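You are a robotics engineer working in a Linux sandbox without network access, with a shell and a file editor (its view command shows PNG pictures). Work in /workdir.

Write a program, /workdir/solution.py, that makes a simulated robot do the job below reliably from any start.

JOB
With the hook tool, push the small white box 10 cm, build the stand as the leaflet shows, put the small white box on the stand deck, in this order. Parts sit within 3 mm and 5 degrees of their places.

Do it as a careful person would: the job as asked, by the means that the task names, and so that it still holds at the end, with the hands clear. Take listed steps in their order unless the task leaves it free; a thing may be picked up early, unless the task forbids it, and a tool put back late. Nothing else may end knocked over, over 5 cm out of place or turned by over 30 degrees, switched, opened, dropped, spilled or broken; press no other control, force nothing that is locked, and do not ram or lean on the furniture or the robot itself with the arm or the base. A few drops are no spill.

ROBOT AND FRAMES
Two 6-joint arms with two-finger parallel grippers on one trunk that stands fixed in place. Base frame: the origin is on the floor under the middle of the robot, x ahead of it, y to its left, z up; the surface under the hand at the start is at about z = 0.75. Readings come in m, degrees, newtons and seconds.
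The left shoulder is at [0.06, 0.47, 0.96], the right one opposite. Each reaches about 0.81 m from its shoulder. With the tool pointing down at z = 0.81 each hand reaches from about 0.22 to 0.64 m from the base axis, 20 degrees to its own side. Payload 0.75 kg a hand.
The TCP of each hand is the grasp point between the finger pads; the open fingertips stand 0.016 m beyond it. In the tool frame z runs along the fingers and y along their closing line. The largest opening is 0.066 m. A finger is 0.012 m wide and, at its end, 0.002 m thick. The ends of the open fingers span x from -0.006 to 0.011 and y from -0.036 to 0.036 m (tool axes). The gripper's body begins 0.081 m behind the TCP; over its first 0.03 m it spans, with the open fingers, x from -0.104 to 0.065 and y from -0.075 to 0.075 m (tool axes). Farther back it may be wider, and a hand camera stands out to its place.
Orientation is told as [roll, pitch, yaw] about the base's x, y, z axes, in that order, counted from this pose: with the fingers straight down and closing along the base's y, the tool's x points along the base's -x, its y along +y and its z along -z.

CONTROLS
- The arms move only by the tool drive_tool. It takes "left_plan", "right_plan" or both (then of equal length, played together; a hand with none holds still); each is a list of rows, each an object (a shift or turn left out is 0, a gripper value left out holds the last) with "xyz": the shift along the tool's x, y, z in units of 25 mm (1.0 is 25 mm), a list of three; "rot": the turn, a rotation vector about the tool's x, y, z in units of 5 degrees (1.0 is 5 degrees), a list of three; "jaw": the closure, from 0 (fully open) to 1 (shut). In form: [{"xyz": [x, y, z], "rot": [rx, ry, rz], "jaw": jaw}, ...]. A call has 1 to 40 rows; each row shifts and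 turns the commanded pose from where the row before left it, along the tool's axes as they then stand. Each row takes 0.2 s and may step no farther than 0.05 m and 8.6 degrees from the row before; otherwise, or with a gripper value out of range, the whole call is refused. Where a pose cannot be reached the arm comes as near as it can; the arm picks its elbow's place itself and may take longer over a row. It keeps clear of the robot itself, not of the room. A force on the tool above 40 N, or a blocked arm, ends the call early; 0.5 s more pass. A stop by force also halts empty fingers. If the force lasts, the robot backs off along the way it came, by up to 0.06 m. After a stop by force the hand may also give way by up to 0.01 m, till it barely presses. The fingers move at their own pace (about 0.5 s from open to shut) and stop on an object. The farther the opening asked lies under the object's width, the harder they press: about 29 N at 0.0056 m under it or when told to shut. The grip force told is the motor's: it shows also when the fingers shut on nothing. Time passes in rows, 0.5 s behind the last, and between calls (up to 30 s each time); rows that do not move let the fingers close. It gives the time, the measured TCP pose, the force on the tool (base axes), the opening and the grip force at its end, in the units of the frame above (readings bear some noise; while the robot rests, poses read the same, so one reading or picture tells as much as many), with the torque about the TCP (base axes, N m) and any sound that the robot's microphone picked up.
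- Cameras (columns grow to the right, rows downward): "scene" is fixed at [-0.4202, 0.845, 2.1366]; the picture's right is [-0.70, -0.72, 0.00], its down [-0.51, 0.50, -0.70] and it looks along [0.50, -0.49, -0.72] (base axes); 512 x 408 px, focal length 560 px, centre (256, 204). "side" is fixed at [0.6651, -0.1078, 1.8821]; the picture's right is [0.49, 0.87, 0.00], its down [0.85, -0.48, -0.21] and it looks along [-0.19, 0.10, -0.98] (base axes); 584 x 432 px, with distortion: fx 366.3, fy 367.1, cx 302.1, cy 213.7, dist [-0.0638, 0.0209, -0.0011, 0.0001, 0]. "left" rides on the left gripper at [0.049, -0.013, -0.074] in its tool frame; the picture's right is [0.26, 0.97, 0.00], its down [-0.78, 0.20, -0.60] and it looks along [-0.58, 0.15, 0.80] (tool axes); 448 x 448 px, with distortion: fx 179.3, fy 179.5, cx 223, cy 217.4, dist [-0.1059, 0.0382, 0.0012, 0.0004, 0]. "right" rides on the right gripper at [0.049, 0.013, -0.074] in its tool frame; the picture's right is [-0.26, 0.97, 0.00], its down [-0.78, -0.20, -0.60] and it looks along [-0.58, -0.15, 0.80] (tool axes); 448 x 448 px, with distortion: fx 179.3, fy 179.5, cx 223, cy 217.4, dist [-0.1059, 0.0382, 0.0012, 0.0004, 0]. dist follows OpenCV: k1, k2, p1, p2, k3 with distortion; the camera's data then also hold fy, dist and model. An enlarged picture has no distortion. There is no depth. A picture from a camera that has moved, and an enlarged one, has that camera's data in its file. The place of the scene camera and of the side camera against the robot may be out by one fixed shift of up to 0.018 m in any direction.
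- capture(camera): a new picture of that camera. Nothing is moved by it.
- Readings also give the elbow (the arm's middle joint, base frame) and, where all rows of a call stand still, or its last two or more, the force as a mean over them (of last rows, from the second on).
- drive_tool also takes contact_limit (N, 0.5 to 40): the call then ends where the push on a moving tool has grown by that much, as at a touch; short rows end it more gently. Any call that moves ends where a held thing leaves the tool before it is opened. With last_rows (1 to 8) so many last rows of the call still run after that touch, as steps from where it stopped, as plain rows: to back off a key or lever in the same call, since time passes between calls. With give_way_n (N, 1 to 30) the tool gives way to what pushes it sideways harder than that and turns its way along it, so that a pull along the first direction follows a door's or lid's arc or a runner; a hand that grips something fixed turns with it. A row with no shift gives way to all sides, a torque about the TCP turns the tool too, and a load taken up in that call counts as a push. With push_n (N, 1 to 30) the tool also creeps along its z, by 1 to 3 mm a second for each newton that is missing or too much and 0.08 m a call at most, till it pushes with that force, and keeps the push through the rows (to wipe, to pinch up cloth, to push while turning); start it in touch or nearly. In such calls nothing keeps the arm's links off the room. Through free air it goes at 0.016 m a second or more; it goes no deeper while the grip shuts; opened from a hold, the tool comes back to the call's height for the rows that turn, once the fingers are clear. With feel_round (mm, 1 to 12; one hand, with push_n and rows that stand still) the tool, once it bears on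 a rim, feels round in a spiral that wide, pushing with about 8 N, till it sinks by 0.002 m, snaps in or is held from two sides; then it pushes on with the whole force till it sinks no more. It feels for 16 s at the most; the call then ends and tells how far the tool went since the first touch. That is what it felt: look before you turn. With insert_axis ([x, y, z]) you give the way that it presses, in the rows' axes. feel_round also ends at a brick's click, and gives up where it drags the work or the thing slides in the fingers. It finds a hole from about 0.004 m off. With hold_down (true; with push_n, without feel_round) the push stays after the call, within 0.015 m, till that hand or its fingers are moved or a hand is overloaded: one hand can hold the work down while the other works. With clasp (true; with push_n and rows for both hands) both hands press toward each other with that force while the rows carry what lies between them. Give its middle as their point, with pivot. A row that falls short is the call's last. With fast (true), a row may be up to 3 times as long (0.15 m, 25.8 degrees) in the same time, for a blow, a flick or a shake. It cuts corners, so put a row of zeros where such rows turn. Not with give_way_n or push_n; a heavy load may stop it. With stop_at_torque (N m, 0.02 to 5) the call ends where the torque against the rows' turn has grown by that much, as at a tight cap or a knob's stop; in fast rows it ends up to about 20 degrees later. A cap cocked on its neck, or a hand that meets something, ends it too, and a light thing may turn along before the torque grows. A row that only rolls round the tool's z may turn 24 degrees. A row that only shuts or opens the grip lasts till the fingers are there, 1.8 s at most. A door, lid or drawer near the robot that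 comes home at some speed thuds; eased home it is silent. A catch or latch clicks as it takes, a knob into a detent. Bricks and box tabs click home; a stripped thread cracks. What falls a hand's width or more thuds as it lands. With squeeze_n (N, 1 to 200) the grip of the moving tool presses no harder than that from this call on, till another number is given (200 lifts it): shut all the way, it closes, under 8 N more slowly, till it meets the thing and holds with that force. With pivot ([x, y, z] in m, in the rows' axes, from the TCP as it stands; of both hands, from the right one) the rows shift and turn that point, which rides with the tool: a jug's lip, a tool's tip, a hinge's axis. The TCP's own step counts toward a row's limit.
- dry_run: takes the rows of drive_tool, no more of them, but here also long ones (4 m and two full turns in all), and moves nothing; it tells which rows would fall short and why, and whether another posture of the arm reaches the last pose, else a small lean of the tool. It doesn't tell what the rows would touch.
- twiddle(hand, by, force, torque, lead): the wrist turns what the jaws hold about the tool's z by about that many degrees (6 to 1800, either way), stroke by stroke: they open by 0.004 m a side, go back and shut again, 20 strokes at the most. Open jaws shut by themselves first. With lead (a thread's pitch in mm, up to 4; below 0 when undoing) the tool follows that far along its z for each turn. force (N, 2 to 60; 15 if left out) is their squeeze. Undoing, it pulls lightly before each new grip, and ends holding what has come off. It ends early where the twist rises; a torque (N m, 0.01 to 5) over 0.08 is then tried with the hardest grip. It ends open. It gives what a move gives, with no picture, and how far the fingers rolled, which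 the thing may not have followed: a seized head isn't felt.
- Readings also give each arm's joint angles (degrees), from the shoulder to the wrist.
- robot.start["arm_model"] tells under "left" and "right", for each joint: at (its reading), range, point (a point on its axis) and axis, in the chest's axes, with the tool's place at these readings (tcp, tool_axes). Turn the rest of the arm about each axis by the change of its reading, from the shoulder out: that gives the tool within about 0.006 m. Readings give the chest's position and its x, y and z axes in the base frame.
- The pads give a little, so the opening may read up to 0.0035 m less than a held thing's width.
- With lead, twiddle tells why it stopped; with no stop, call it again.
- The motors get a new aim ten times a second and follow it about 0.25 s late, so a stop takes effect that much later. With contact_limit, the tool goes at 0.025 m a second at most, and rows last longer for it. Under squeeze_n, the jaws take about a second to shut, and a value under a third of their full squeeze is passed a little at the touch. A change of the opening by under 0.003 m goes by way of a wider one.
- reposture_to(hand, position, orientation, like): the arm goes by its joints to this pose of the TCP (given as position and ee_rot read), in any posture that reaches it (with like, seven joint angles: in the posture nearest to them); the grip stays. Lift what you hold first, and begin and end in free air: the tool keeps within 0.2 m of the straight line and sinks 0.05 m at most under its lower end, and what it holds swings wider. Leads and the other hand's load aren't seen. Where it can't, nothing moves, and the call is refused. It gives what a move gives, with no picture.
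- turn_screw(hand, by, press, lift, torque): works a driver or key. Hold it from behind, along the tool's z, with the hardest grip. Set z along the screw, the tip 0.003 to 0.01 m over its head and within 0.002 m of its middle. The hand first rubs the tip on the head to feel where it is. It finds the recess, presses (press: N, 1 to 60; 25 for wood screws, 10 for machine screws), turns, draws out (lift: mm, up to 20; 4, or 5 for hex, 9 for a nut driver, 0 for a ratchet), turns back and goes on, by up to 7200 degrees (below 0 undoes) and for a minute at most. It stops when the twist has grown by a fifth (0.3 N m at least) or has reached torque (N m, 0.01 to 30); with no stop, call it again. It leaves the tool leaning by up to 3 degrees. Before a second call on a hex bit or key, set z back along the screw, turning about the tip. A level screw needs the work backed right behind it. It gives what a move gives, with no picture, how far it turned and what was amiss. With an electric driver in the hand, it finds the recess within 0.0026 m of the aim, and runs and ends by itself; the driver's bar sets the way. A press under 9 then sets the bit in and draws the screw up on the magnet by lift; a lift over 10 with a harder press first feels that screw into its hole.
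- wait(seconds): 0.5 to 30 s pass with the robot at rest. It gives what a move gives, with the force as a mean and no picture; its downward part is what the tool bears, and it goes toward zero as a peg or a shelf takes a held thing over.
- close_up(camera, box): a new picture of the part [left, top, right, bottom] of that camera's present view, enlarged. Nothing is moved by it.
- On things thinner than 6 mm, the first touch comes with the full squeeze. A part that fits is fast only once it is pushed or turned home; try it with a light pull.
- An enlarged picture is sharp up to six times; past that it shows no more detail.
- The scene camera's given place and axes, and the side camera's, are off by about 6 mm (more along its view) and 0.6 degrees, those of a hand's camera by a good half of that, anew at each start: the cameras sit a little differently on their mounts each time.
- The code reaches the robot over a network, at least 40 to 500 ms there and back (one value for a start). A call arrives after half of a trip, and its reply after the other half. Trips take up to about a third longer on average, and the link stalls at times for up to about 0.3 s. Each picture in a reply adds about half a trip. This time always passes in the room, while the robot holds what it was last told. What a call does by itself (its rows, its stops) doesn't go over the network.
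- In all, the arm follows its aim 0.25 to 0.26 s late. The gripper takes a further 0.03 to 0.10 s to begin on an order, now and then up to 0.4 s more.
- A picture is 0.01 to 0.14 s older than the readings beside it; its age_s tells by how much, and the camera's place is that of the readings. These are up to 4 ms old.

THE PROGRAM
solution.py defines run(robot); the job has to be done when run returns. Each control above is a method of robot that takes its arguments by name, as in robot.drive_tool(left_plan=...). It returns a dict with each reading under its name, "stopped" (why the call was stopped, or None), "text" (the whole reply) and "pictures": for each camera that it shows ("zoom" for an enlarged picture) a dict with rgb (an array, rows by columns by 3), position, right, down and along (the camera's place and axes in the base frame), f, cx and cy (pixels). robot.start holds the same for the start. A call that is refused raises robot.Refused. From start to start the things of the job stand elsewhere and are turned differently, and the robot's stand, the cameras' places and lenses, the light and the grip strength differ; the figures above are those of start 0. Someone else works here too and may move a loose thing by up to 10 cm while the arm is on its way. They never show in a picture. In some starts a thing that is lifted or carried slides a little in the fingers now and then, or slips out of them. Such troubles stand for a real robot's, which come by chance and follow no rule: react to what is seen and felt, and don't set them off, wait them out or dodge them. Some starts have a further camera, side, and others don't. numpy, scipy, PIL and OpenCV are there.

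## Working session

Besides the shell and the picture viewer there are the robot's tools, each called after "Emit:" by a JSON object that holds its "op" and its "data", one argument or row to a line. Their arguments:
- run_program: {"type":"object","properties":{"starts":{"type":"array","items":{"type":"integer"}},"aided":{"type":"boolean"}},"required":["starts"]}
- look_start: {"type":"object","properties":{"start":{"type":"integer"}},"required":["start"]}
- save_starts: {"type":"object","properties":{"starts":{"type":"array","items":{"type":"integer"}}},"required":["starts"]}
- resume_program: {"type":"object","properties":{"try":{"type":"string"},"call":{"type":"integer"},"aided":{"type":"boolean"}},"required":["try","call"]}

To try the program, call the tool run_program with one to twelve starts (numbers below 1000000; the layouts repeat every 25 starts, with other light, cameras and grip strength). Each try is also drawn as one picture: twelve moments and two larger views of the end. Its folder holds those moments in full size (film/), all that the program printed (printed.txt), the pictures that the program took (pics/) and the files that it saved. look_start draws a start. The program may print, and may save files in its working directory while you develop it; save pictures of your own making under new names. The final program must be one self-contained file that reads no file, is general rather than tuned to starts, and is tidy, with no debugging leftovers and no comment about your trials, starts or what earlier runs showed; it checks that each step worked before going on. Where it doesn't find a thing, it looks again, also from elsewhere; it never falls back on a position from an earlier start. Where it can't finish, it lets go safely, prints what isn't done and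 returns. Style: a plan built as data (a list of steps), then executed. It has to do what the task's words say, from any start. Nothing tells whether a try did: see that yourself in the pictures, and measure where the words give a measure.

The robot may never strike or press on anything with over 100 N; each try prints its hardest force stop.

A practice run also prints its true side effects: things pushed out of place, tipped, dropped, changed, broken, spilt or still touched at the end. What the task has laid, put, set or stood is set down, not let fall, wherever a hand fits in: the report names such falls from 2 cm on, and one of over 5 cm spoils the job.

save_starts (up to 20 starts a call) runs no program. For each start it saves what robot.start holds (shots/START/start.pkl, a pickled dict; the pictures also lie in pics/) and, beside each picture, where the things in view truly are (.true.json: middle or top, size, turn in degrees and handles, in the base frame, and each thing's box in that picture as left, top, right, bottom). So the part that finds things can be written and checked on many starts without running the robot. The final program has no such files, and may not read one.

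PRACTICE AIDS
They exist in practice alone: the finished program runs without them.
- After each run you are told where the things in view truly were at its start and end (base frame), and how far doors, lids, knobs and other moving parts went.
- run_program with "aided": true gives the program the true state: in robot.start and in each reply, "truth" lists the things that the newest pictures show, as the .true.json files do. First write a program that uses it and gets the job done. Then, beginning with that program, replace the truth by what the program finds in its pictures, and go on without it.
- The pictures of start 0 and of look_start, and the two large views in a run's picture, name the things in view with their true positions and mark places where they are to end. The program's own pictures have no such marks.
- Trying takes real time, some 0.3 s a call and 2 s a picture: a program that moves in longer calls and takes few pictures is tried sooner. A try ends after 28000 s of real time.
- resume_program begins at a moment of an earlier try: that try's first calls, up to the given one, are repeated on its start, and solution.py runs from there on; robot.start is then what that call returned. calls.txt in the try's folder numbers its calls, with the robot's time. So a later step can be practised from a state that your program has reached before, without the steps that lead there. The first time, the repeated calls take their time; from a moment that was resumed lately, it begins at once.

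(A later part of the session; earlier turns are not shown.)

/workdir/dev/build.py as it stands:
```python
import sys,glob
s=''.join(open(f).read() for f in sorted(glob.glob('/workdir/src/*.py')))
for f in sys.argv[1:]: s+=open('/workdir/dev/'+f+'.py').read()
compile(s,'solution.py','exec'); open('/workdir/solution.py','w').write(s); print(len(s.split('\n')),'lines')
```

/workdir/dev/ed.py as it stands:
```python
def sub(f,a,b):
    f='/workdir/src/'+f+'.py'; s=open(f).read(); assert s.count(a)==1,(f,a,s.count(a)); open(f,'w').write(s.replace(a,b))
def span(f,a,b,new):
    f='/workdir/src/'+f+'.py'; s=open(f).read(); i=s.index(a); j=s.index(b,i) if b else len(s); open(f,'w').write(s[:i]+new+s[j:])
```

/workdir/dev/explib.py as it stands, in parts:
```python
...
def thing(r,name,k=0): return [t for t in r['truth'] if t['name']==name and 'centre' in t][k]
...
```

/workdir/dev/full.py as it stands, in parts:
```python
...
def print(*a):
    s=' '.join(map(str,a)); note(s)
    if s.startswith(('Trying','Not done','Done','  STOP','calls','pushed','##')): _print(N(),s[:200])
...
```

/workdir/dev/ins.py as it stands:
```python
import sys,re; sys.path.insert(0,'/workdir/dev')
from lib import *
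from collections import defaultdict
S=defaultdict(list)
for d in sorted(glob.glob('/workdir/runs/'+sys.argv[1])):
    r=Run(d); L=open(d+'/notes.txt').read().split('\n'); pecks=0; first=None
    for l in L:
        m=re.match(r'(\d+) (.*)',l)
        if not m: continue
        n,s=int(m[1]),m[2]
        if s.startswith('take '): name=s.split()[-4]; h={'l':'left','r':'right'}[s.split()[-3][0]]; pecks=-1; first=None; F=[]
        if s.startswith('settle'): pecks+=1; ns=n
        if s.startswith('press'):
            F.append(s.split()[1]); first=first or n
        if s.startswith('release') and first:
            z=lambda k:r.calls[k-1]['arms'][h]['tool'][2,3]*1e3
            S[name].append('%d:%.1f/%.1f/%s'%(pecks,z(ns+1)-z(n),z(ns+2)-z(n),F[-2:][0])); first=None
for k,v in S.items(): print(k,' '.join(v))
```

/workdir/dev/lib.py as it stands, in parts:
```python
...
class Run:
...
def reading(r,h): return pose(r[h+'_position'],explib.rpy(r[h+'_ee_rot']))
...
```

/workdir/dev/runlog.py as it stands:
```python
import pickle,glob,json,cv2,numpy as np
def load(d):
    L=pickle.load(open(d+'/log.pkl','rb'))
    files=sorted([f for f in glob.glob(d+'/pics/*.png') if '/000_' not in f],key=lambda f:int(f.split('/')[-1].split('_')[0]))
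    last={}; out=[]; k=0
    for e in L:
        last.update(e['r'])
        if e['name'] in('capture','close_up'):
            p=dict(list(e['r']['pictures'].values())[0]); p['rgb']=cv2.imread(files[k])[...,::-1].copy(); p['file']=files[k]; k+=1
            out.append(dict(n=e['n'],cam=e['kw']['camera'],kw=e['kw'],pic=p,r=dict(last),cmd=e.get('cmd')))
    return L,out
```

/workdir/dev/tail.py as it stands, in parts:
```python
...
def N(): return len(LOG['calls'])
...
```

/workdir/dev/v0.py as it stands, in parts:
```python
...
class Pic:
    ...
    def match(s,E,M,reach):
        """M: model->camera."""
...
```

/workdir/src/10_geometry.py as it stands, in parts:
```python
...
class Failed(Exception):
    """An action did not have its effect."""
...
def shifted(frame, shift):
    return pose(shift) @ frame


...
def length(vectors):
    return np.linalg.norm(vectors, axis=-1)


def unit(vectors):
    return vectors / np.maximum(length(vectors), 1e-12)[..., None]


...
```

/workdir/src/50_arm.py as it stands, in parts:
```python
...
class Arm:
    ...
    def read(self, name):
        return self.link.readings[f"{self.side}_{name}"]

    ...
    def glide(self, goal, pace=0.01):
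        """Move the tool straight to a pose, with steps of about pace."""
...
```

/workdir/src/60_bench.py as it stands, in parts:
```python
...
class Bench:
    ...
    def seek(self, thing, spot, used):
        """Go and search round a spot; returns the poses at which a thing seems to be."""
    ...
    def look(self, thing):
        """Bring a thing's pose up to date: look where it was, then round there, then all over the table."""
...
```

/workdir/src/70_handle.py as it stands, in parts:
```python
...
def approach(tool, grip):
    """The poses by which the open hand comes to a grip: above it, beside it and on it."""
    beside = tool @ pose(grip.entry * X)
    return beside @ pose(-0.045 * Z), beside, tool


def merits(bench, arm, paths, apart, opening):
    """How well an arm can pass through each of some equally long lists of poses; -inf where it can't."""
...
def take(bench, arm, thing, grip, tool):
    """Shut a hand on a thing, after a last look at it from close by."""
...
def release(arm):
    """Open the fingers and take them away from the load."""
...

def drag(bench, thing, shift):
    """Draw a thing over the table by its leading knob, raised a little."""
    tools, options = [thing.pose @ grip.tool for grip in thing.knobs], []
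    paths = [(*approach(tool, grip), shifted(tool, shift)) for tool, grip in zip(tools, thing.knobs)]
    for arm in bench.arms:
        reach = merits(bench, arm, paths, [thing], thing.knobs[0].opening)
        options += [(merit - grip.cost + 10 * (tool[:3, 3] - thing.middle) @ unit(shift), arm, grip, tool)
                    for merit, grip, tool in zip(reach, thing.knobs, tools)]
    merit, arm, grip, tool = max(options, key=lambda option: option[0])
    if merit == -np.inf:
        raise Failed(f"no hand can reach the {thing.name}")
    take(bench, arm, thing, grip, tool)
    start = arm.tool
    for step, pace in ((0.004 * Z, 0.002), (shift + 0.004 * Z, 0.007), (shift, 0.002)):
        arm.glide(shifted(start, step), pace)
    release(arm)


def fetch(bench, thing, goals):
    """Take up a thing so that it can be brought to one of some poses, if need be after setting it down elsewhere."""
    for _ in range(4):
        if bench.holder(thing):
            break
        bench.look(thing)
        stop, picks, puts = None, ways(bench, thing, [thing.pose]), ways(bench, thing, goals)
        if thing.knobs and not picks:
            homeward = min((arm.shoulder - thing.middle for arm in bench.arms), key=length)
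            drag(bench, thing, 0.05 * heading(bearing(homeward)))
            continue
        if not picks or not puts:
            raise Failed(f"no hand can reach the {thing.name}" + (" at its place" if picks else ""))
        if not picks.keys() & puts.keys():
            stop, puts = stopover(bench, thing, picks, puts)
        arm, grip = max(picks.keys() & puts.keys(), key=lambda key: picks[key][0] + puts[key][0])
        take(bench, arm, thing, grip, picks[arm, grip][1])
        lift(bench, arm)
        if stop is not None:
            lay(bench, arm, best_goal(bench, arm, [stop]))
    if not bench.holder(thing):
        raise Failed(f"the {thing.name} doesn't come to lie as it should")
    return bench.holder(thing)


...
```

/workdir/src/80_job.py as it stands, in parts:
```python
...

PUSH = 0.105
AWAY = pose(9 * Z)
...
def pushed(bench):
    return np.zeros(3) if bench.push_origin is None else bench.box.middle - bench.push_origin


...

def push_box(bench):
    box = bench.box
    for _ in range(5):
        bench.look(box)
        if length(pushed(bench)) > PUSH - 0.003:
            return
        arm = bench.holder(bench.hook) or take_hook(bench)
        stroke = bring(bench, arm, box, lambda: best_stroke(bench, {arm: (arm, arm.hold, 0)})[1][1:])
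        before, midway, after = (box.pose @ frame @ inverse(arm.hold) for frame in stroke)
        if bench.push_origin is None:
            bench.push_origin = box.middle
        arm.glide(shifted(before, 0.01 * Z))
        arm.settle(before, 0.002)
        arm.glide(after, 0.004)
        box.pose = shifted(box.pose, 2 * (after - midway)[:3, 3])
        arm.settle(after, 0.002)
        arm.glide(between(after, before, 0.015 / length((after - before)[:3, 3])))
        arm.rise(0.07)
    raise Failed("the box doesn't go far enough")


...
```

View /workdir/runs/018_start27/film.png

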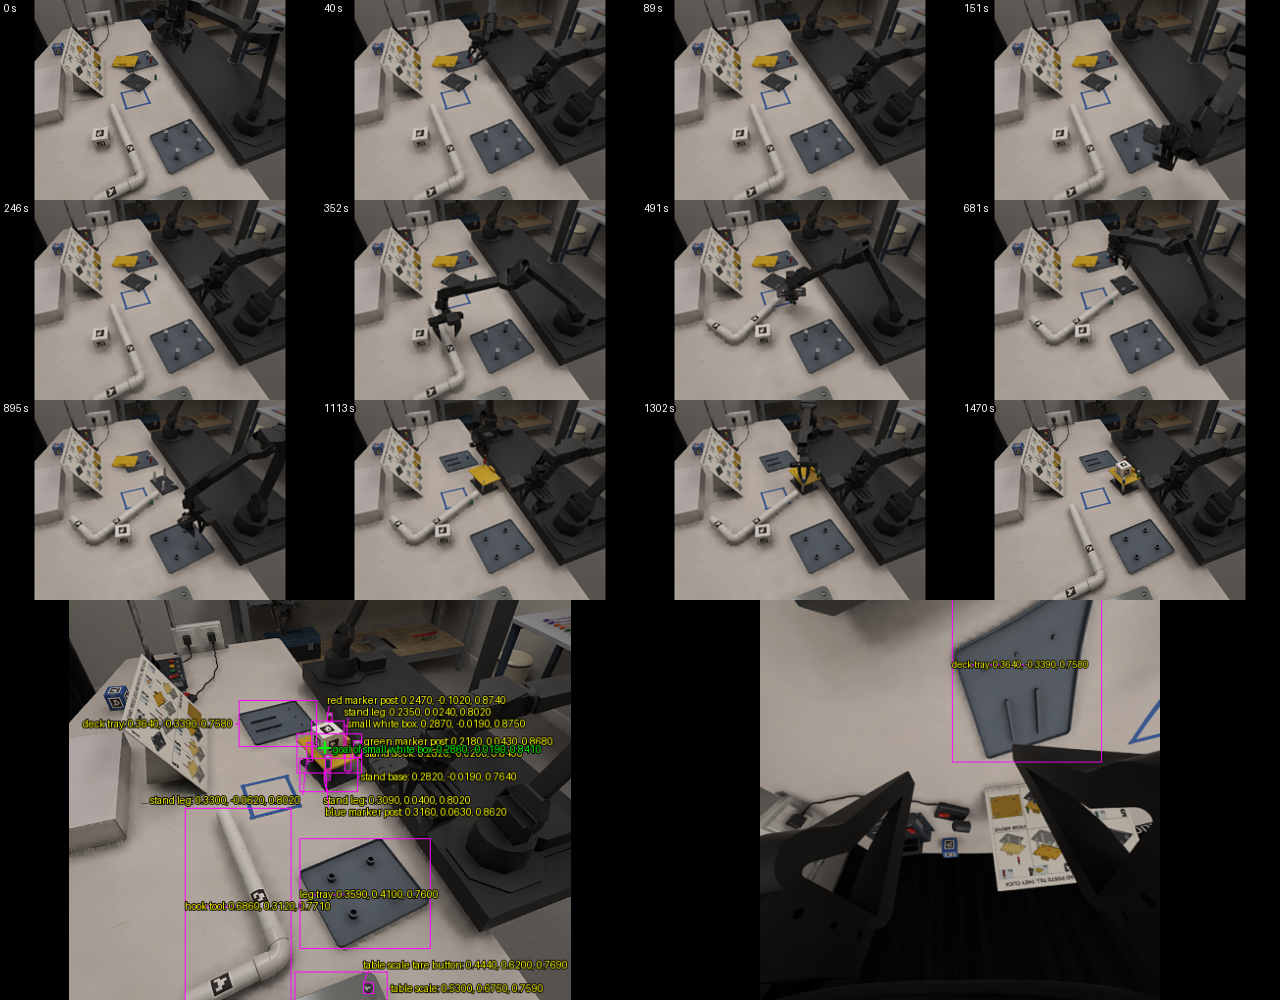

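```bash
cd /workdir && cat > dev/drags.py <<'E'
import sys; sys.path.insert(0,'/workdir/dev')
from lib import *
import re
for d in sorted(glob.glob('/workdir/runs/'+sys.argv[1])):
    r=Run(d); N=open(d+'/notes.txt').read().split('\n')
    for i,l in enumerate(N):
        m=re.match(r'(\d+) take base ([lr])(\d+)',l)
        if not m: continue
        took=next((x for x in N[i+1:i+5] if ' took ' in x),None)
        if not took: continue
        n=int(took.split()[0]); h='left' if m[2]=='l' else 'right'
        T=[reading(r.calls[k]['r'],h) for k in range(n-1,n+3)]
        F=[np.array(r.calls[k]['r'][h+'_ft_force']) for k in range(n-1,n+3)]
        W=[r.calls[k]['r'][h+'_grip_width']*1e3 for k in range(n-1,n+3)]
        way=unit((T[2]-T[0])[:3,3]*(1,1,0)); g=int(m[3])
        print(r.name,n,m[2],'tilt',(10,25,40)[g%3],'along x %.2f y %.2f'%(way@T[0][:3,0],way@T[0][:3,1]),'len %.0f'%(length((T[2]-T[0])[:2,3])*1e3),'dz',np.array([(t-T[0])[2,3]*1e3 for t in T[1:]]).round(1).tolist(),'w',np.round(W,1).tolist(),'gf',r.calls[n-1]['r'][h+'_grip_force'],'F',F[2].tolist(),'STOP' if r.calls[n+1]['r']['stopped'] else '')
E
python dev/drags.py '018*'
```

```text
018_start26 197 r tilt 10 along x -0.24 y 0.97 len 164 dz [-0.1, 1.1, 1.0] w [21.8, 21.8, 21.3, 21.3] gf 32.9 F [2.6, -16.4, -0.3] 
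018_start27 233 r tilt 25 along x -0.87 y -0.20 len 88 dz [-0.1, -0.4, -2.7] w [21.1, 21.1, 0.0, 0.0] gf 23.6 F [-10.9, -12.8, 0.0] STOP
018_start27 255 r tilt 25 along x -0.87 y -0.19 len 79 dz [0.1, -0.7, -2.8] w [21.4, 21.1, 0.0, 0.0] gf 23.5 F [-2.0, -2.6, 0.3] STOP
018_start27 279 r tilt 10 along x -0.86 y -0.47 len 120 dz [0.5, 2.3, -0.1] w [21.8, 21.8, 0.0, 0.0] gf 22.4 F [0.7, -0.4, -0.9] STOP
018_start27 303 l tilt 10 along x -0.63 y -0.77 len 49 dz [1.2, 2.1, 2.0] w [21.4, 21.4, 21.8, 21.8] gf 22.7 F [15.7, -19.6, -11.2] 
018_start29 254 l tilt 10 along x -0.94 y -0.30 len 166 dz [0.8, -1.2, -1.5] w [20.8, 20.8, 20.8, 20.8] gf 28.1 F [-4.8, 27.7, 3.6] 
018_start30 228 l tilt 10 along x -0.99 y 0.06 len 97 dz [0.4, -0.3, -2.3] w [21.4, 21.4, 0.0, 0.0] gf 31.2 F [5.7, -9.5, -1.8] STOP
018_start30 266 l tilt 10 along x -0.68 y -0.73 len 52 dz [0.4, 0.1, 0.3] w [21.8, 21.8, 21.1, 21.0] gf 31.2 F [0.7, 21.3, -1.2] 
018_start31 192 l tilt 10 along x -0.58 y -0.81 len 165 dz [-0.2, -3.1, -6.5] w [21.8, 21.8, 0.0, 0.0] gf 27.2 F [7.4, -14.2, -2.2] STOP
018_start31 214 l tilt 10 along x -0.47 y -0.88 len 72 dz [0.0, -1.3, -1.2] w [21.1, 21.1, 20.9, 20.9] gf 26.5 F [-2.0, 26.7, 3.4] 
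018_start32 222 l tilt 10 along x -0.51 y -0.86 len 167 dz [0.6, 3.3, 3.2] w [21.2, 21.1, 20.9, 20.9] gf 28.8 F [18.9, -16.2, -9.3] 
018_start32 252 r tilt 10 along x 0.93 y -0.31 len 43 dz [0.4, 1.0, 1.0] w [21.7, 21.7, 21.5, 21.5] gf 29.2 F [10.0, 21.9, -12.0] 
018_start33 199 r tilt 10 along x 0.10 y 0.99 len 135 dz [0.2, 0.7, 0.6] w [20.8, 20.8, 20.8, 20.8] gf 32.3 F [17.7, 14.9, -4.4] 
018_start33 249 r tilt 10 along x -0.43 y 0.90 len 74 dz [0.2, 1.0, 0.9] w [21.7, 21.7, 21.1, 20.8] gf 33.3 F [12.6, 10.2, -2.9] 
018_start34 200 r tilt 10 along x 0.59 y 0.80 len 107 dz [0.1, 1.7, 1.6] w [21.8, 21.8, 21.1, 21.1] gf 32.5 F [15.6, 13.8, -12.3] 
018_start34 230 l tilt 10 along x 0.64 y -0.77 len 49 dz [0.7, 1.1, 1.1] w [21.4, 21.4, 21.8, 21.8] gf 33.1 F [14.7, -18.8, -11.5] 
018_start35 214 r tilt 10 along x -0.64 y 0.76 len 107 dz [0.2, -0.2, -0.2] w [21.7, 21.7, 21.5, 21.5] gf 33.3 F [16.5, 14.5, -2.3] 
018_start37 193 r tilt 10 along x 0.06 y 1.00 len 91 dz [-0.1, 1.4, 1.3] w [21.8, 21.8, 21.8, 21.8] gf 32.6 F [5.2, -2.7, -9.9] 
018_start38 214 l tilt 10 along x 0.64 y -0.77 len 84 dz [0.1, 0.2, 0.2] w [21.8, 21.8, 21.1, 21.1] gf 33.0 F [16.2, -12.9, -6.5] 
018_start39 205 r tilt 10 along x -0.99 y -0.03 len 102 dz [0.4, 0.9, -1.5] w [21.4, 21.4, 0.0, 0.0] gf 27.4 F [5.6, 12.1, -0.4] STOP
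018_start39 227 r tilt 10 along x -0.92 y -0.36 len 61 dz [0.1, -0.6, -0.6] w [21.8, 21.8, 21.8, 21.8] gf 27.8 F [-0.3, -23.2, 1.3] 
```

```bash
cd /workdir && python dev/ins.py '018*' | tail -30; cat > dev/push.py <<'E'
import sys; sys.path.insert(0,'/workdir/dev')
from lib import *
for d in sorted(glob.glob('/workdir/runs/'+sys.argv[1])):
    r=Run(d); out=[]; last=None
    for n,c in enumerate([dict(r=r.L['start'])]+r.calls):
        for t in c['r'].get('truth') or []:
            if t['name']=='small white box' and 'centre' in t and t['centre'][2]<.786:
                p=np.array(t['centre'][:2])*1e3
                if last is None or length(p-last)>2: out.append('%d:%s y%d %s'%(n,p.round().astype(int).tolist(),t['yaw'],'' if last is None else '(%.0f)'%length(p-last))); last=p
    print(r.name,' '.join(out))
E
python dev/push.py '018*'
```

```text
leg 1:6.8/1.4/4 1:5.9/0.8/2 1:7.9/1.3/4 1:8.2/1.1/4 1:8.2/0.7/4 1:5.2/-0.0/2 1:6.7/0.9/2 1:7.5/0.0/2 1:6.7/1.1/4 1:7.6/0.0/2 1:7.6/1.3/4 1:7.2/0.9/4 1:5.6/1.0/4 1:8.5/0.6/4 1:8.0/1.1/4 1:7.6/0.9/4 1:5.5/0.0/2 1:8.5/1.5/4 1:6.0/1.0/4 1:6.7/1.2/4 2:7.5/1.0/4 1:7.7/1.0/4 1:8.9/1.0/4 1:7.2/0.0/2 3:8.7/0.8/4 1:7.7/0.9/4 1:7.3/1.0/8 1:7.3/0.9/4 1:7.2/0.9/4 1:7.7/0.1/2 1:7.6/0.9/4 1:7.3/0.1/2 1:7.6/1.0/4 2:8.1/1.0/4 1:7.5/0.8/4 1:7.4/0.8/4 1:7.7/1.1/4 1:6.3/1.0/4 1:6.8/0.2/2 1:6.5/0.0/2 1:6.3/1.1/4 1:7.1/0.1/2 1:6.4/0.7/4 1:8.2/0.9/4 1:7.3/0.1/2 1:8.2/0.0/2 1:8.0/0.8/4 2:8.7/1.0/8
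deck 1:0.5/0.0/2 1:1.3/0.0/2 1:0.1/0.1/2 1:0.0/0.0/2 1:0.0/0.2/2 2:2.9/0.7/2 1:3.5/1.1/2 1:0.3/0.1/2 1:0.1/-0.0/2 1:0.6/0.1/2 1:0.3/0.1/2 1:1.6/0.3/2
post 1:3.9/0.1/2 1:5.2/0.3/2 1:4.3/1.0/2 4:6.7/2.0/2 1:4.4/0.2/2 1:6.3/1.7/2 1:1.4/0.8/2 1:4.7/0.1/2 1:5.0/0.2/2 1:4.1/0.1/2 1:2.9/0.2/2 1:3.9/1.1/2 1:2.9/1.1/2 1:2.2/0.3/2 1:3.9/0.4/2 1:6.7/1.2/2 1:4.2/1.0/2 1:5.6/1.2/2 1:4.9/0.9/2 1:4.9/0.1/2 1:5.2/0.9/2 1:4.7/0.4/2 1:5.1/1.3/2 1:4.2/0.6/2 1:6.3/1.5/4 1:6.3/1.2/2 1:6.2/1.3/2 1:4.9/0.3/2 1:6.4/1.4/2 1:6.1/1.6/2 1:6.1/0.9/2 1:6.9/1.6/2 1:5.8/1.2/2 1:5.3/1.3/2 1:5.0/1.3/2 1:5.7/0.6/2
018_start26 0:[453, 190] y93  161:[352, 182] y94 (101)
018_start27 0:[705, 267] y-101  162:[605, 286] y-101 (102)
018_start29 0:[774, 447] y-104  189:[678, 406] y-73 (104) 220:[674, 405] y-74 (4)
018_start30 0:[705, 349] y-74  179:[609, 320] y-72 (100) 192:[607, 319] y-72 (2)
018_start31 0:[701, 252] y-82  160:[600, 236] y-82 (102) 560:[606, 236] y-86 (6)
018_start32 0:[734, 319] y-80  157:[632, 302] y-80 (103)
018_start33 0:[702, 343] y-124  157:[623, 279] y-138 (102) 652:[622, 277] y-138 (2)
018_start34 0:[728, 272] y-59  157:[629, 246] y-74 (102)
018_start35 0:[750, 354] y-115  160:[650, 372] y-101 (102) 163:[647, 372] y-101 (3) 178:[643, 373] y-101 (4)
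018_start37 0:[691, 420] y-83  156:[587, 408] y-83 (105)
018_start38 0:[730, 286] y-72  167:[634, 253] y-71 (102)
018_start39 0:[754, 388] y-69  165:[653, 352] y-70 (107)
```

```bash
cd /workdir && cat > dev/odd.py <<'E'
import sys,glob,re
import numpy as np
for d in sorted(glob.glob('/workdir/runs/'+sys.argv[1])):
    N=open(d+'/notes.txt').read().split('\n'); name=d.split('start')[-1]; first=False
    for l in N:
        if ' took ' in l: first=True
        m=re.search(r'hold (.) (.*?) q([\d.]+) w([\d.]+) \[(.*?)\]',l)
        if m:
            v=np.array(m[5].split(),float)
            if float(m[3])<.56 or abs(v[:3]).max()>(4 if first else 2.5) or abs(v[3:]).max()>(8 if first else 3): print(name,l[:130])
            first=False
        if re.search(r'sits .* False',l) or (' NO ' in l): print(name,l[:130])
        m=re.search(r'seek (.*) at .*: 0',l)
        if m and len(sys.argv)>2: print(name,l)
E
python dev/odd.py '018*'; grep -c "seek.*: 0" runs/018*/notes.txt
```

```text
26 206 p53 sight r base q0.28 s1.00 NO at [342.6 -14.2 752.3] [-0.8 -0.6 8.7] d[-0.9 -2.3 -0.3] 
26 255 p62 hold l leg q0.74 w16.5 [3.8 -0.2 -5.7 0.2 3.6 0.0] err[-3.3 3.4 0.2] y-113 t0
26 424 p100 sight r base q0.22 s0.04 NO at [339.6 -17.8 749.8] [0.1 -0.0 4.2] d[0.3 -0.0 0.0] 
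26 434 p102 sight r base q0.00 s0.00 NO at [339.5 -18.1 749.7] [0.1 0.0 4.1] d[0.0 0.0 0.0] 
26 457 p105 sight r base q0.20 s0.04 NO at [339.0 -17.8 749.1] [0.1 0.0 4.1] d[-0.3 0.1 0.0] 
26 458 sits deck False dz 3.8 xy 1.0
27 480 p111 sight r base q0.20 s0.04 NO at [281.1 -18.6 749.7] [0.0 0.0 103.6] d[-1.6 -0.5 0.0] 
27 490 p113 sight r base q0.00 s0.00 NO at [282.5 -18.6 749.6] [0.1 -0.1 102.3] d[0.0 0.0 0.0] 
27 509 p116 sight r base q0.18 s0.04 NO at [283.1 -18.3 749.6] [0.1 -0.1 102.5] d[0.3 0.1 -0.0] 
27 720 p161 sight l hook q0.34 s0.95 NO at [734.6 259.2 772.5] [-1.4 0.6 -143.8] d[-0.9 -6.6 -2.6] 
27 723 p162 sight l hook q0.45 s0.93 NO at [732.8 263.9 772.4] [-1.3 0.6 -144.0] d[-2.6 -2.0 -2.7] 
29 73 p21 sight l leg q0.27 s0.81 NO at [282.4 386.6 761.4] [-0.3 89.3 62.7] d[-0.2 -2.7 0.5] 
29 196 p55 sight l box q0.19 s0.84 NO at [668.1 421.3 748.2] [-0.1 0.3 82.6] d[2.9 1.2 -0.2] 
29 199 p56 sight r box q0.23 s1.00 NO at [668.2 420.2 748.1] [-0.0 0.3 76.1] d[2.9 0.0 -0.3] 
29 202 p57 sight r box q0.20 s1.00 NO at [666.2 421.9 748.4] [-0.0 0.3 80.0] d[0.9 1.7 -0.0] 
29 471 p113 sight r base q0.00 s0.00 NO at [320.6 32.3 749.3] [0.1 -0.2 79.3] d[0.0 0.0 0.0] 
29 481 p115 sight r base q0.00 s0.00 NO at [320.4 32.6 748.9] [0.1 -0.2 79.2] d[0.0 0.0 0.0] 
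29 498 p118 sight r base q0.00 s0.00 NO at [320.3 32.5 749.3] [-0.1 -0.3 79.2] d[0.0 0.0 0.0] 
30 140 p42 sight l blue post q0.28 s0.92 NO at [414.9 50.7 760.4] [-177.5 89.7 -86.6] d[-3.9 0.4 -0.5] 
30 174 p49 hold l hook q0.83 w39.2 [-1.6 0.2 4.1 -0.6 3.7 -0.0] err[-4.9 2.7 4.3] y-165 t28
30 245 p62 sight l base q0.05 s0.74 NO at [391.5 116.4 750.8] [-0.0 0.0 169.5] d[-0.8 0.5 0.2] 
30 248 p63 sight l base q0.05 s1.00 NO at [384.8 117.2 750.6] [-0.1 0.0 168.4] d[-7.4 1.3 -0.0] 
30 251 p64 sight l base q0.00 s0.00 NO at [392.2 115.9 750.6] [-0.1 0.0 170.3] d[0.0 0.0 0.0] 
30 275 p68 sight l base q0.24 s1.00 NO at [334.8 13.3 751.1] [-1.7 0.4 170.9] d[-0.3 1.9 0.1] 
30 278 p69 sight l base q0.25 s1.00 NO at [335.5 12.5 751.1] [-1.7 0.4 170.3] d[0.4 1.1 0.1] 
30 464 p111 hold r deck q0.77 w9.3 [0.1 -0.1 2.9 -0.7 0.0 -0.1] err[0.2 1.4 -0.1] y-177 t1
30 465 p112 sight r base q0.21 s0.06 NO at [324.8 20.2 749.1] [0.1 -0.1 2.8] d[-1.8 -4.1 -0.0] 
30 475 p114 sight r base q0.00 s0.00 NO at [326.5 24.5 748.8] [0.2 -0.1 3.7] d[0.0 0.0 0.0] 
30 494 p117 sight r base q0.21 s0.04 NO at [324.1 25.9 749.3] [0.2 -0.1 3.6] d[-2.5 2.0 0.1] 
31 151 p44 hold l hook q0.81 w39.2 [-0.2 0.2 3.1 -0.9 4.2 0.0] err[5.4 -3.9 2.1] y-173 t20
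31 398 p96 sight r base q0.16 s0.03 NO at [341.5 16.0 748.8] [0.0 -0.3 85.4] d[-0.6 -1.0 0.0] 
31 408 p98 sight r base q0.00 s0.00 NO at [341.9 16.6 749.1] [0.1 -0.4 83.3] d[0.0 0.0 0.0] 
31 427 p101 sight r base q0.17 s0.04 NO at [343.5 16.4 749.2] [0.0 -0.4 83.4] d[2.0 0.2 0.0] 
31 564 p134 hold l box q0.72 w58.8 [-6.4 1.6 -2.5 -0.1 -0.3 4.8] err[6.4 -3.5 -0.6] y-86 t0
32 231 p56 sight l base q0.18 s1.00 NO at [304.4 17.9 753.8] [-0.7 0.1 90.8] d[-0.1 0.3 0.0] 
32 234 p57 sight l base q0.19 s1.00 NO at [304.4 18.1 753.7] [-0.7 0.1 92.6] d[-0.1 0.5 -0.2] 
32 337 p77 hold l leg q0.86 w16.5 [-0.1 0.0 2.7 0.3 -1.5 -0.0] err[-2.5 -1.2 0.4] y89 t2
32 454 p103 hold r deck q0.81 w9.3 [-0.0 0.1 15.2 -0.2 -0.6 -0.2] err[-2.3 -1.4 0.3] y-60 t2
32 459 p105 sight r base q0.18 s0.04 NO at [309.3 9.1 750.1] [-0.1 0.1 130.7] d[-4.4 2.1 0.0] 
32 469 p107 sight r base q0.00 s0.00 NO at [313.2 7.4 750.0] [-0.1 -0.1 129.3] d[0.0 0.0 0.0] 
32 486 p110 sight r base q0.00 s0.00 NO at [313.7 7.4 750.0] [-0.1 -0.2 129.4] d[0.0 0.0 0.0] 
32 503 p113 sight r base q0.18 s0.04 NO at [315.1 7.1 750.0] [-0.1 -0.2 129.8] d[1.6 -0.1 -0.0] 
33 208 p51 sight r base q0.21 s1.00 NO at [341.1 -2.2 751.6] [-0.6 -0.0 73.0] d[2.4 5.3 0.0] 
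33 211 p52 sight r base q0.20 s1.00 NO at [343.2 -4.2 751.7] [-0.6 -0.0 70.8] d[4.5 3.2 0.1] 
33 224 p56 sight l base q0.07 s0.76 NO at [355.8 -41.1 749.6] [-0.1 -0.0 37.6] d[1.9 -0.5 -0.1] 
33 227 p57 sight l base q0.06 s1.00 NO at [358.5 -41.3 749.6] [-0.1 -0.0 38.8] d[4.6 -0.6 -0.1] 
33 230 p58 sight l base q0.06 s1.00 NO at [357.5 -41.3 749.7] [-0.1 -0.0 34.5] d[3.6 -0.7 0.0] 
33 258 p62 sight r base q0.23 s1.00 NO at [338.3 -6.1 751.7] [-1.0 -0.4 35.0] d[0.3 1.3 -0.0] 
33 261 p63 sight r base q0.26 s1.00 NO at [337.4 -10.3 751.5] [-1.0 -0.4 31.6] d[-0.6 -2.9 -0.2] 
33 488 p110 sight r base q0.00 s0.00 NO at [335.4 -18.3 750.4] [-0.0 0.1 22.2] d[0.0 0.0 0.0] 
33 498 p112 sight r base q0.00 s0.00 NO at [336.4 -18.5 751.0] [-0.1 0.1 22.2] d[0.0 0.0 0.0] 
33 521 p115 sight r base q0.00 s0.00 NO at [337.7 -18.7 751.1] [-0.1 0.0 22.5] d[0.0 0.0 0.0] 
34 162 p46 sight l box q0.21 s0.38 NO at [636.4 240.3 750.5] [0.0 0.0 28.0] d[2.9 0.7 -0.1] 
34 209 p52 sight r base q0.23 s1.00 NO at [330.5 -14.7 752.4] [-0.4 -0.7 9.2] d[2.5 6.1 -0.0] 
34 212 p53 sight r base q0.20 s1.00 NO at [332.0 -14.1 752.4] [-0.4 -0.7 9.3] d[4.0 6.6 -0.0] 
34 426 p99 sight r base q0.00 s0.00 NO at [314.4 1.9 749.6] [-0.1 -0.0 172.8] d[0.0 0.0 0.0] 
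34 436 p101 sight r base q0.00 s0.00 NO at [314.3 2.3 749.9] [-0.1 -0.1 172.8] d[0.0 0.0 0.0] 
34 455 p104 sight r base q0.00 s0.00 NO at [314.0 2.2 749.6] [-0.1 -0.1 172.8] d[0.0 0.0 0.0] 
35 165 p46 sight l box q0.24 s0.93 NO at [641.8 376.3 749.2] [-0.1 -0.1 64.6] d[-1.6 -0.2 0.6] 
35 223 p55 sight r base q0.32 s1.00 NO at [330.9 -4.8 751.0] [0.1 1.0 149.5] d[0.7 2.8 0.3] 
35 226 p56 sight r base q0.27 s1.00 NO at [331.1 -8.2 751.1] [0.1 1.0 146.4] d[0.9 -0.7 0.4] 
35 439 p101 sight r base q0.07 s0.03 NO at [328.2 -5.6 750.4] [0.0 -0.2 152.1] d[-1.6 -4.7 0.0] 
35 449 p103 sight r base q0.00 s0.00 NO at [330.6 -1.8 750.4] [0.1 -0.1 153.7] d[0.0 0.0 0.0] 
35 464 p106 sight r base q0.20 s0.04 NO at [330.6 0.4 749.5] [0.1 0.0 153.6] d[0.9 1.6 -0.0] 
37 151 p44 hold l hook q0.88 w39.2 [-4.2 0.0 1.9 -0.6 6.2 -1.6] err[0.3 0.6 3.9] y-173 t23
37 404 p97 sight r base q0.00 s0.00 NO at [336.9 -7.5 749.7] [-0.2 0.0 122.0] d[0.0 0.0 0.0] 
37 414 p99 sight r base q0.00 s0.00 NO at [336.6 -7.1 750.1] [-0.1 -0.1 121.9] d[0.0 0.0 0.0] 
37 433 p102 sight r base q0.00 s0.00 NO at [336.6 -7.5 749.8] [-0.1 -0.1 122.0] d[0.0 0.0 0.0] 
37 559 p130 sight r deck q0.50 s0.13 NO at [335.0 -1.7 826.4] [-1.4 0.7 120.8] d[-1.9 6.0 -6.7] 
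38 174 p50 sight l box q0.18 s0.06 NO at [631.6 258.4 753.5] [-0.2 0.2 18.9] d[-0.2 4.8 0.0] 
38 223 p56 sight l base q0.29 s1.00 NO at [334.3 6.0 749.7] [-0.8 0.2 178.3] d[1.1 -1.9 0.2] 
38 226 p57 sight l base q0.21 s1.00 NO at [333.3 3.9 749.4] [-0.8 0.2 176.2] d[0.1 -4.0 -0.0] 
38 423 p100 sight r base q0.00 s0.00 NO at [342.8 18.7 748.9] [0.7 -0.5 11.1] d[0.0 0.0 0.0] 
38 433 p102 sight r base q0.00 s0.00 NO at [342.5 17.9 749.4] [0.7 -0.3 11.1] d[0.0 0.0 0.0] 
38 450 p105 sight r base q0.00 s0.00 NO at [342.7 18.4 749.1] [0.7 -0.3 11.3] d[0.0 0.0 0.0] 
38 611 p143 sight l box q0.45 s0.99 NO at [340.6 18.4 840.1] [-1.3 -1.2 -80.3] d[-1.2 -0.6 -0.1] 
39 236 p58 sight r base q0.26 s1.00 NO at [335.7 -18.2 750.5] [-1.4 -0.6 13.3] d[1.6 -5.7 0.2] 
39 239 p59 sight r base q0.24 s1.00 NO at [338.1 -15.2 750.6] [-1.3 -0.7 16.5] d[4.1 -2.7 0.3] 
39 465 p109 sight r base q0.00 s0.00 NO at [329.5 -31.0 750.3] [-0.1 0.2 0.6] d[0.0 0.0 0.0] 
39 475 p111 sight r base q0.00 s0.00 NO at [329.4 -31.2 750.7] [-0.1 0.1 0.7] d[0.0 0.0 0.0] 
39 498 p114 sight r base q0.00 s0.00 NO at [328.8 -30.2 750.3] [-0.2 0.1 0.6] d[0.0 0.0 0.0] 
runs/018_start26/notes.txt:2
runs/018_start27/notes.txt:0
runs/018_start29/notes.txt:7
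runs/018_start30/notes.txt:3
runs/018_start31/notes.txt:0
runs/018_start32/notes.txt:0
runs/018_start33/notes.txt:0
runs/018_start34/notes.txt:0
runs/018_start35/notes.txt:0
runs/018_start37/notes.txt:0
runs/018_start38/notes.txt:4
runs/018_start39/notes.txt:3
```

```bash
cd /workdir/dev && cat > /tmp/e.py <<'E'
from ed import *
span('70_handle','def drag(','def fetch(','''def drag(bench, thing, shift):
    """Draw a thing over the table by its leading knob, raised a little and with a finger behind it."""
    tools, options, way = [thing.pose @ grip.tool for grip in thing.knobs], [], unit(shift)
    paths = [(*approach(tool, grip), shifted(tool, shift)) for tool, grip in zip(tools, thing.knobs)]
    for arm in bench.arms:
        reach = merits(bench, arm, paths, [thing], thing.knobs[0].opening)
        options += [(merit - grip.cost + 10 * (tool[:3, 3] - thing.middle) @ way + 1.5 * (tool[:3, 1] @ way) ** 2,
                     arm, grip, tool) for merit, grip, tool in zip(reach, thing.knobs, tools)]
    merit, arm, grip, tool = max(options, key=lambda option: option[0])
    if merit == -np.inf:
        raise Failed(f"no hand can reach the {thing.name}")
    take(bench, arm, thing, grip, tool)
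    start = arm.tool
    for step, pace in ((0.004 * Z, 0.002), (shift + 0.004 * Z, 0.005), (shift, 0.002)):
        arm.glide(shifted(start, step), pace)
    release(arm)


''')
sub('80_job','PUSH = 0.105','PUSH = 0.107')
sub('80_job','''        bench.look(box)
        if length(pushed(bench)) > PUSH - 0.003:
            return
''','''        expected = box.middle
        bench.look(box)
        if length(box.middle - expected) > 0.04:
            bench.push_origin = None
        if length(pushed(bench)) > PUSH - 0.0035:
            return
''')
sub('80_job','''def push_box(bench):
''','''def push_box(bench):
    """Push the box till it has gone its way; the way counts anew if the box isn't where the hook left it."""
''')
E
PYTHONPATH=. python /tmp/e.py; cat ed.py; cd ..; grep -n "^def drag" -A22 src/70_handle.py | tail -8; python dev/build.py tail full
```

```text
def sub(f,a,b):
    f='/workdir/src/'+f+'.py'; s=open(f).read(); assert s.count(a)==1,(f,a,s.count(a)); open(f,'w').write(s.replace(a,b))
def span(f,a,b,new):
    f='/workdir/src/'+f+'.py'; s=open(f).read(); i=s.index(a); j=s.index(b,i) if b else len(s); open(f,'w').write(s[:i]+new+s[j:])
142-    release(arm)
143-
144-
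145-def fetch(bench, thing, goals):
146-    """Take up a thing so that it can be brought to one of some poses, if need be after setting it down elsewhere."""
147-    for _ in range(4):
148-        if bench.holder(thing):
149-            break
1980 lines
```

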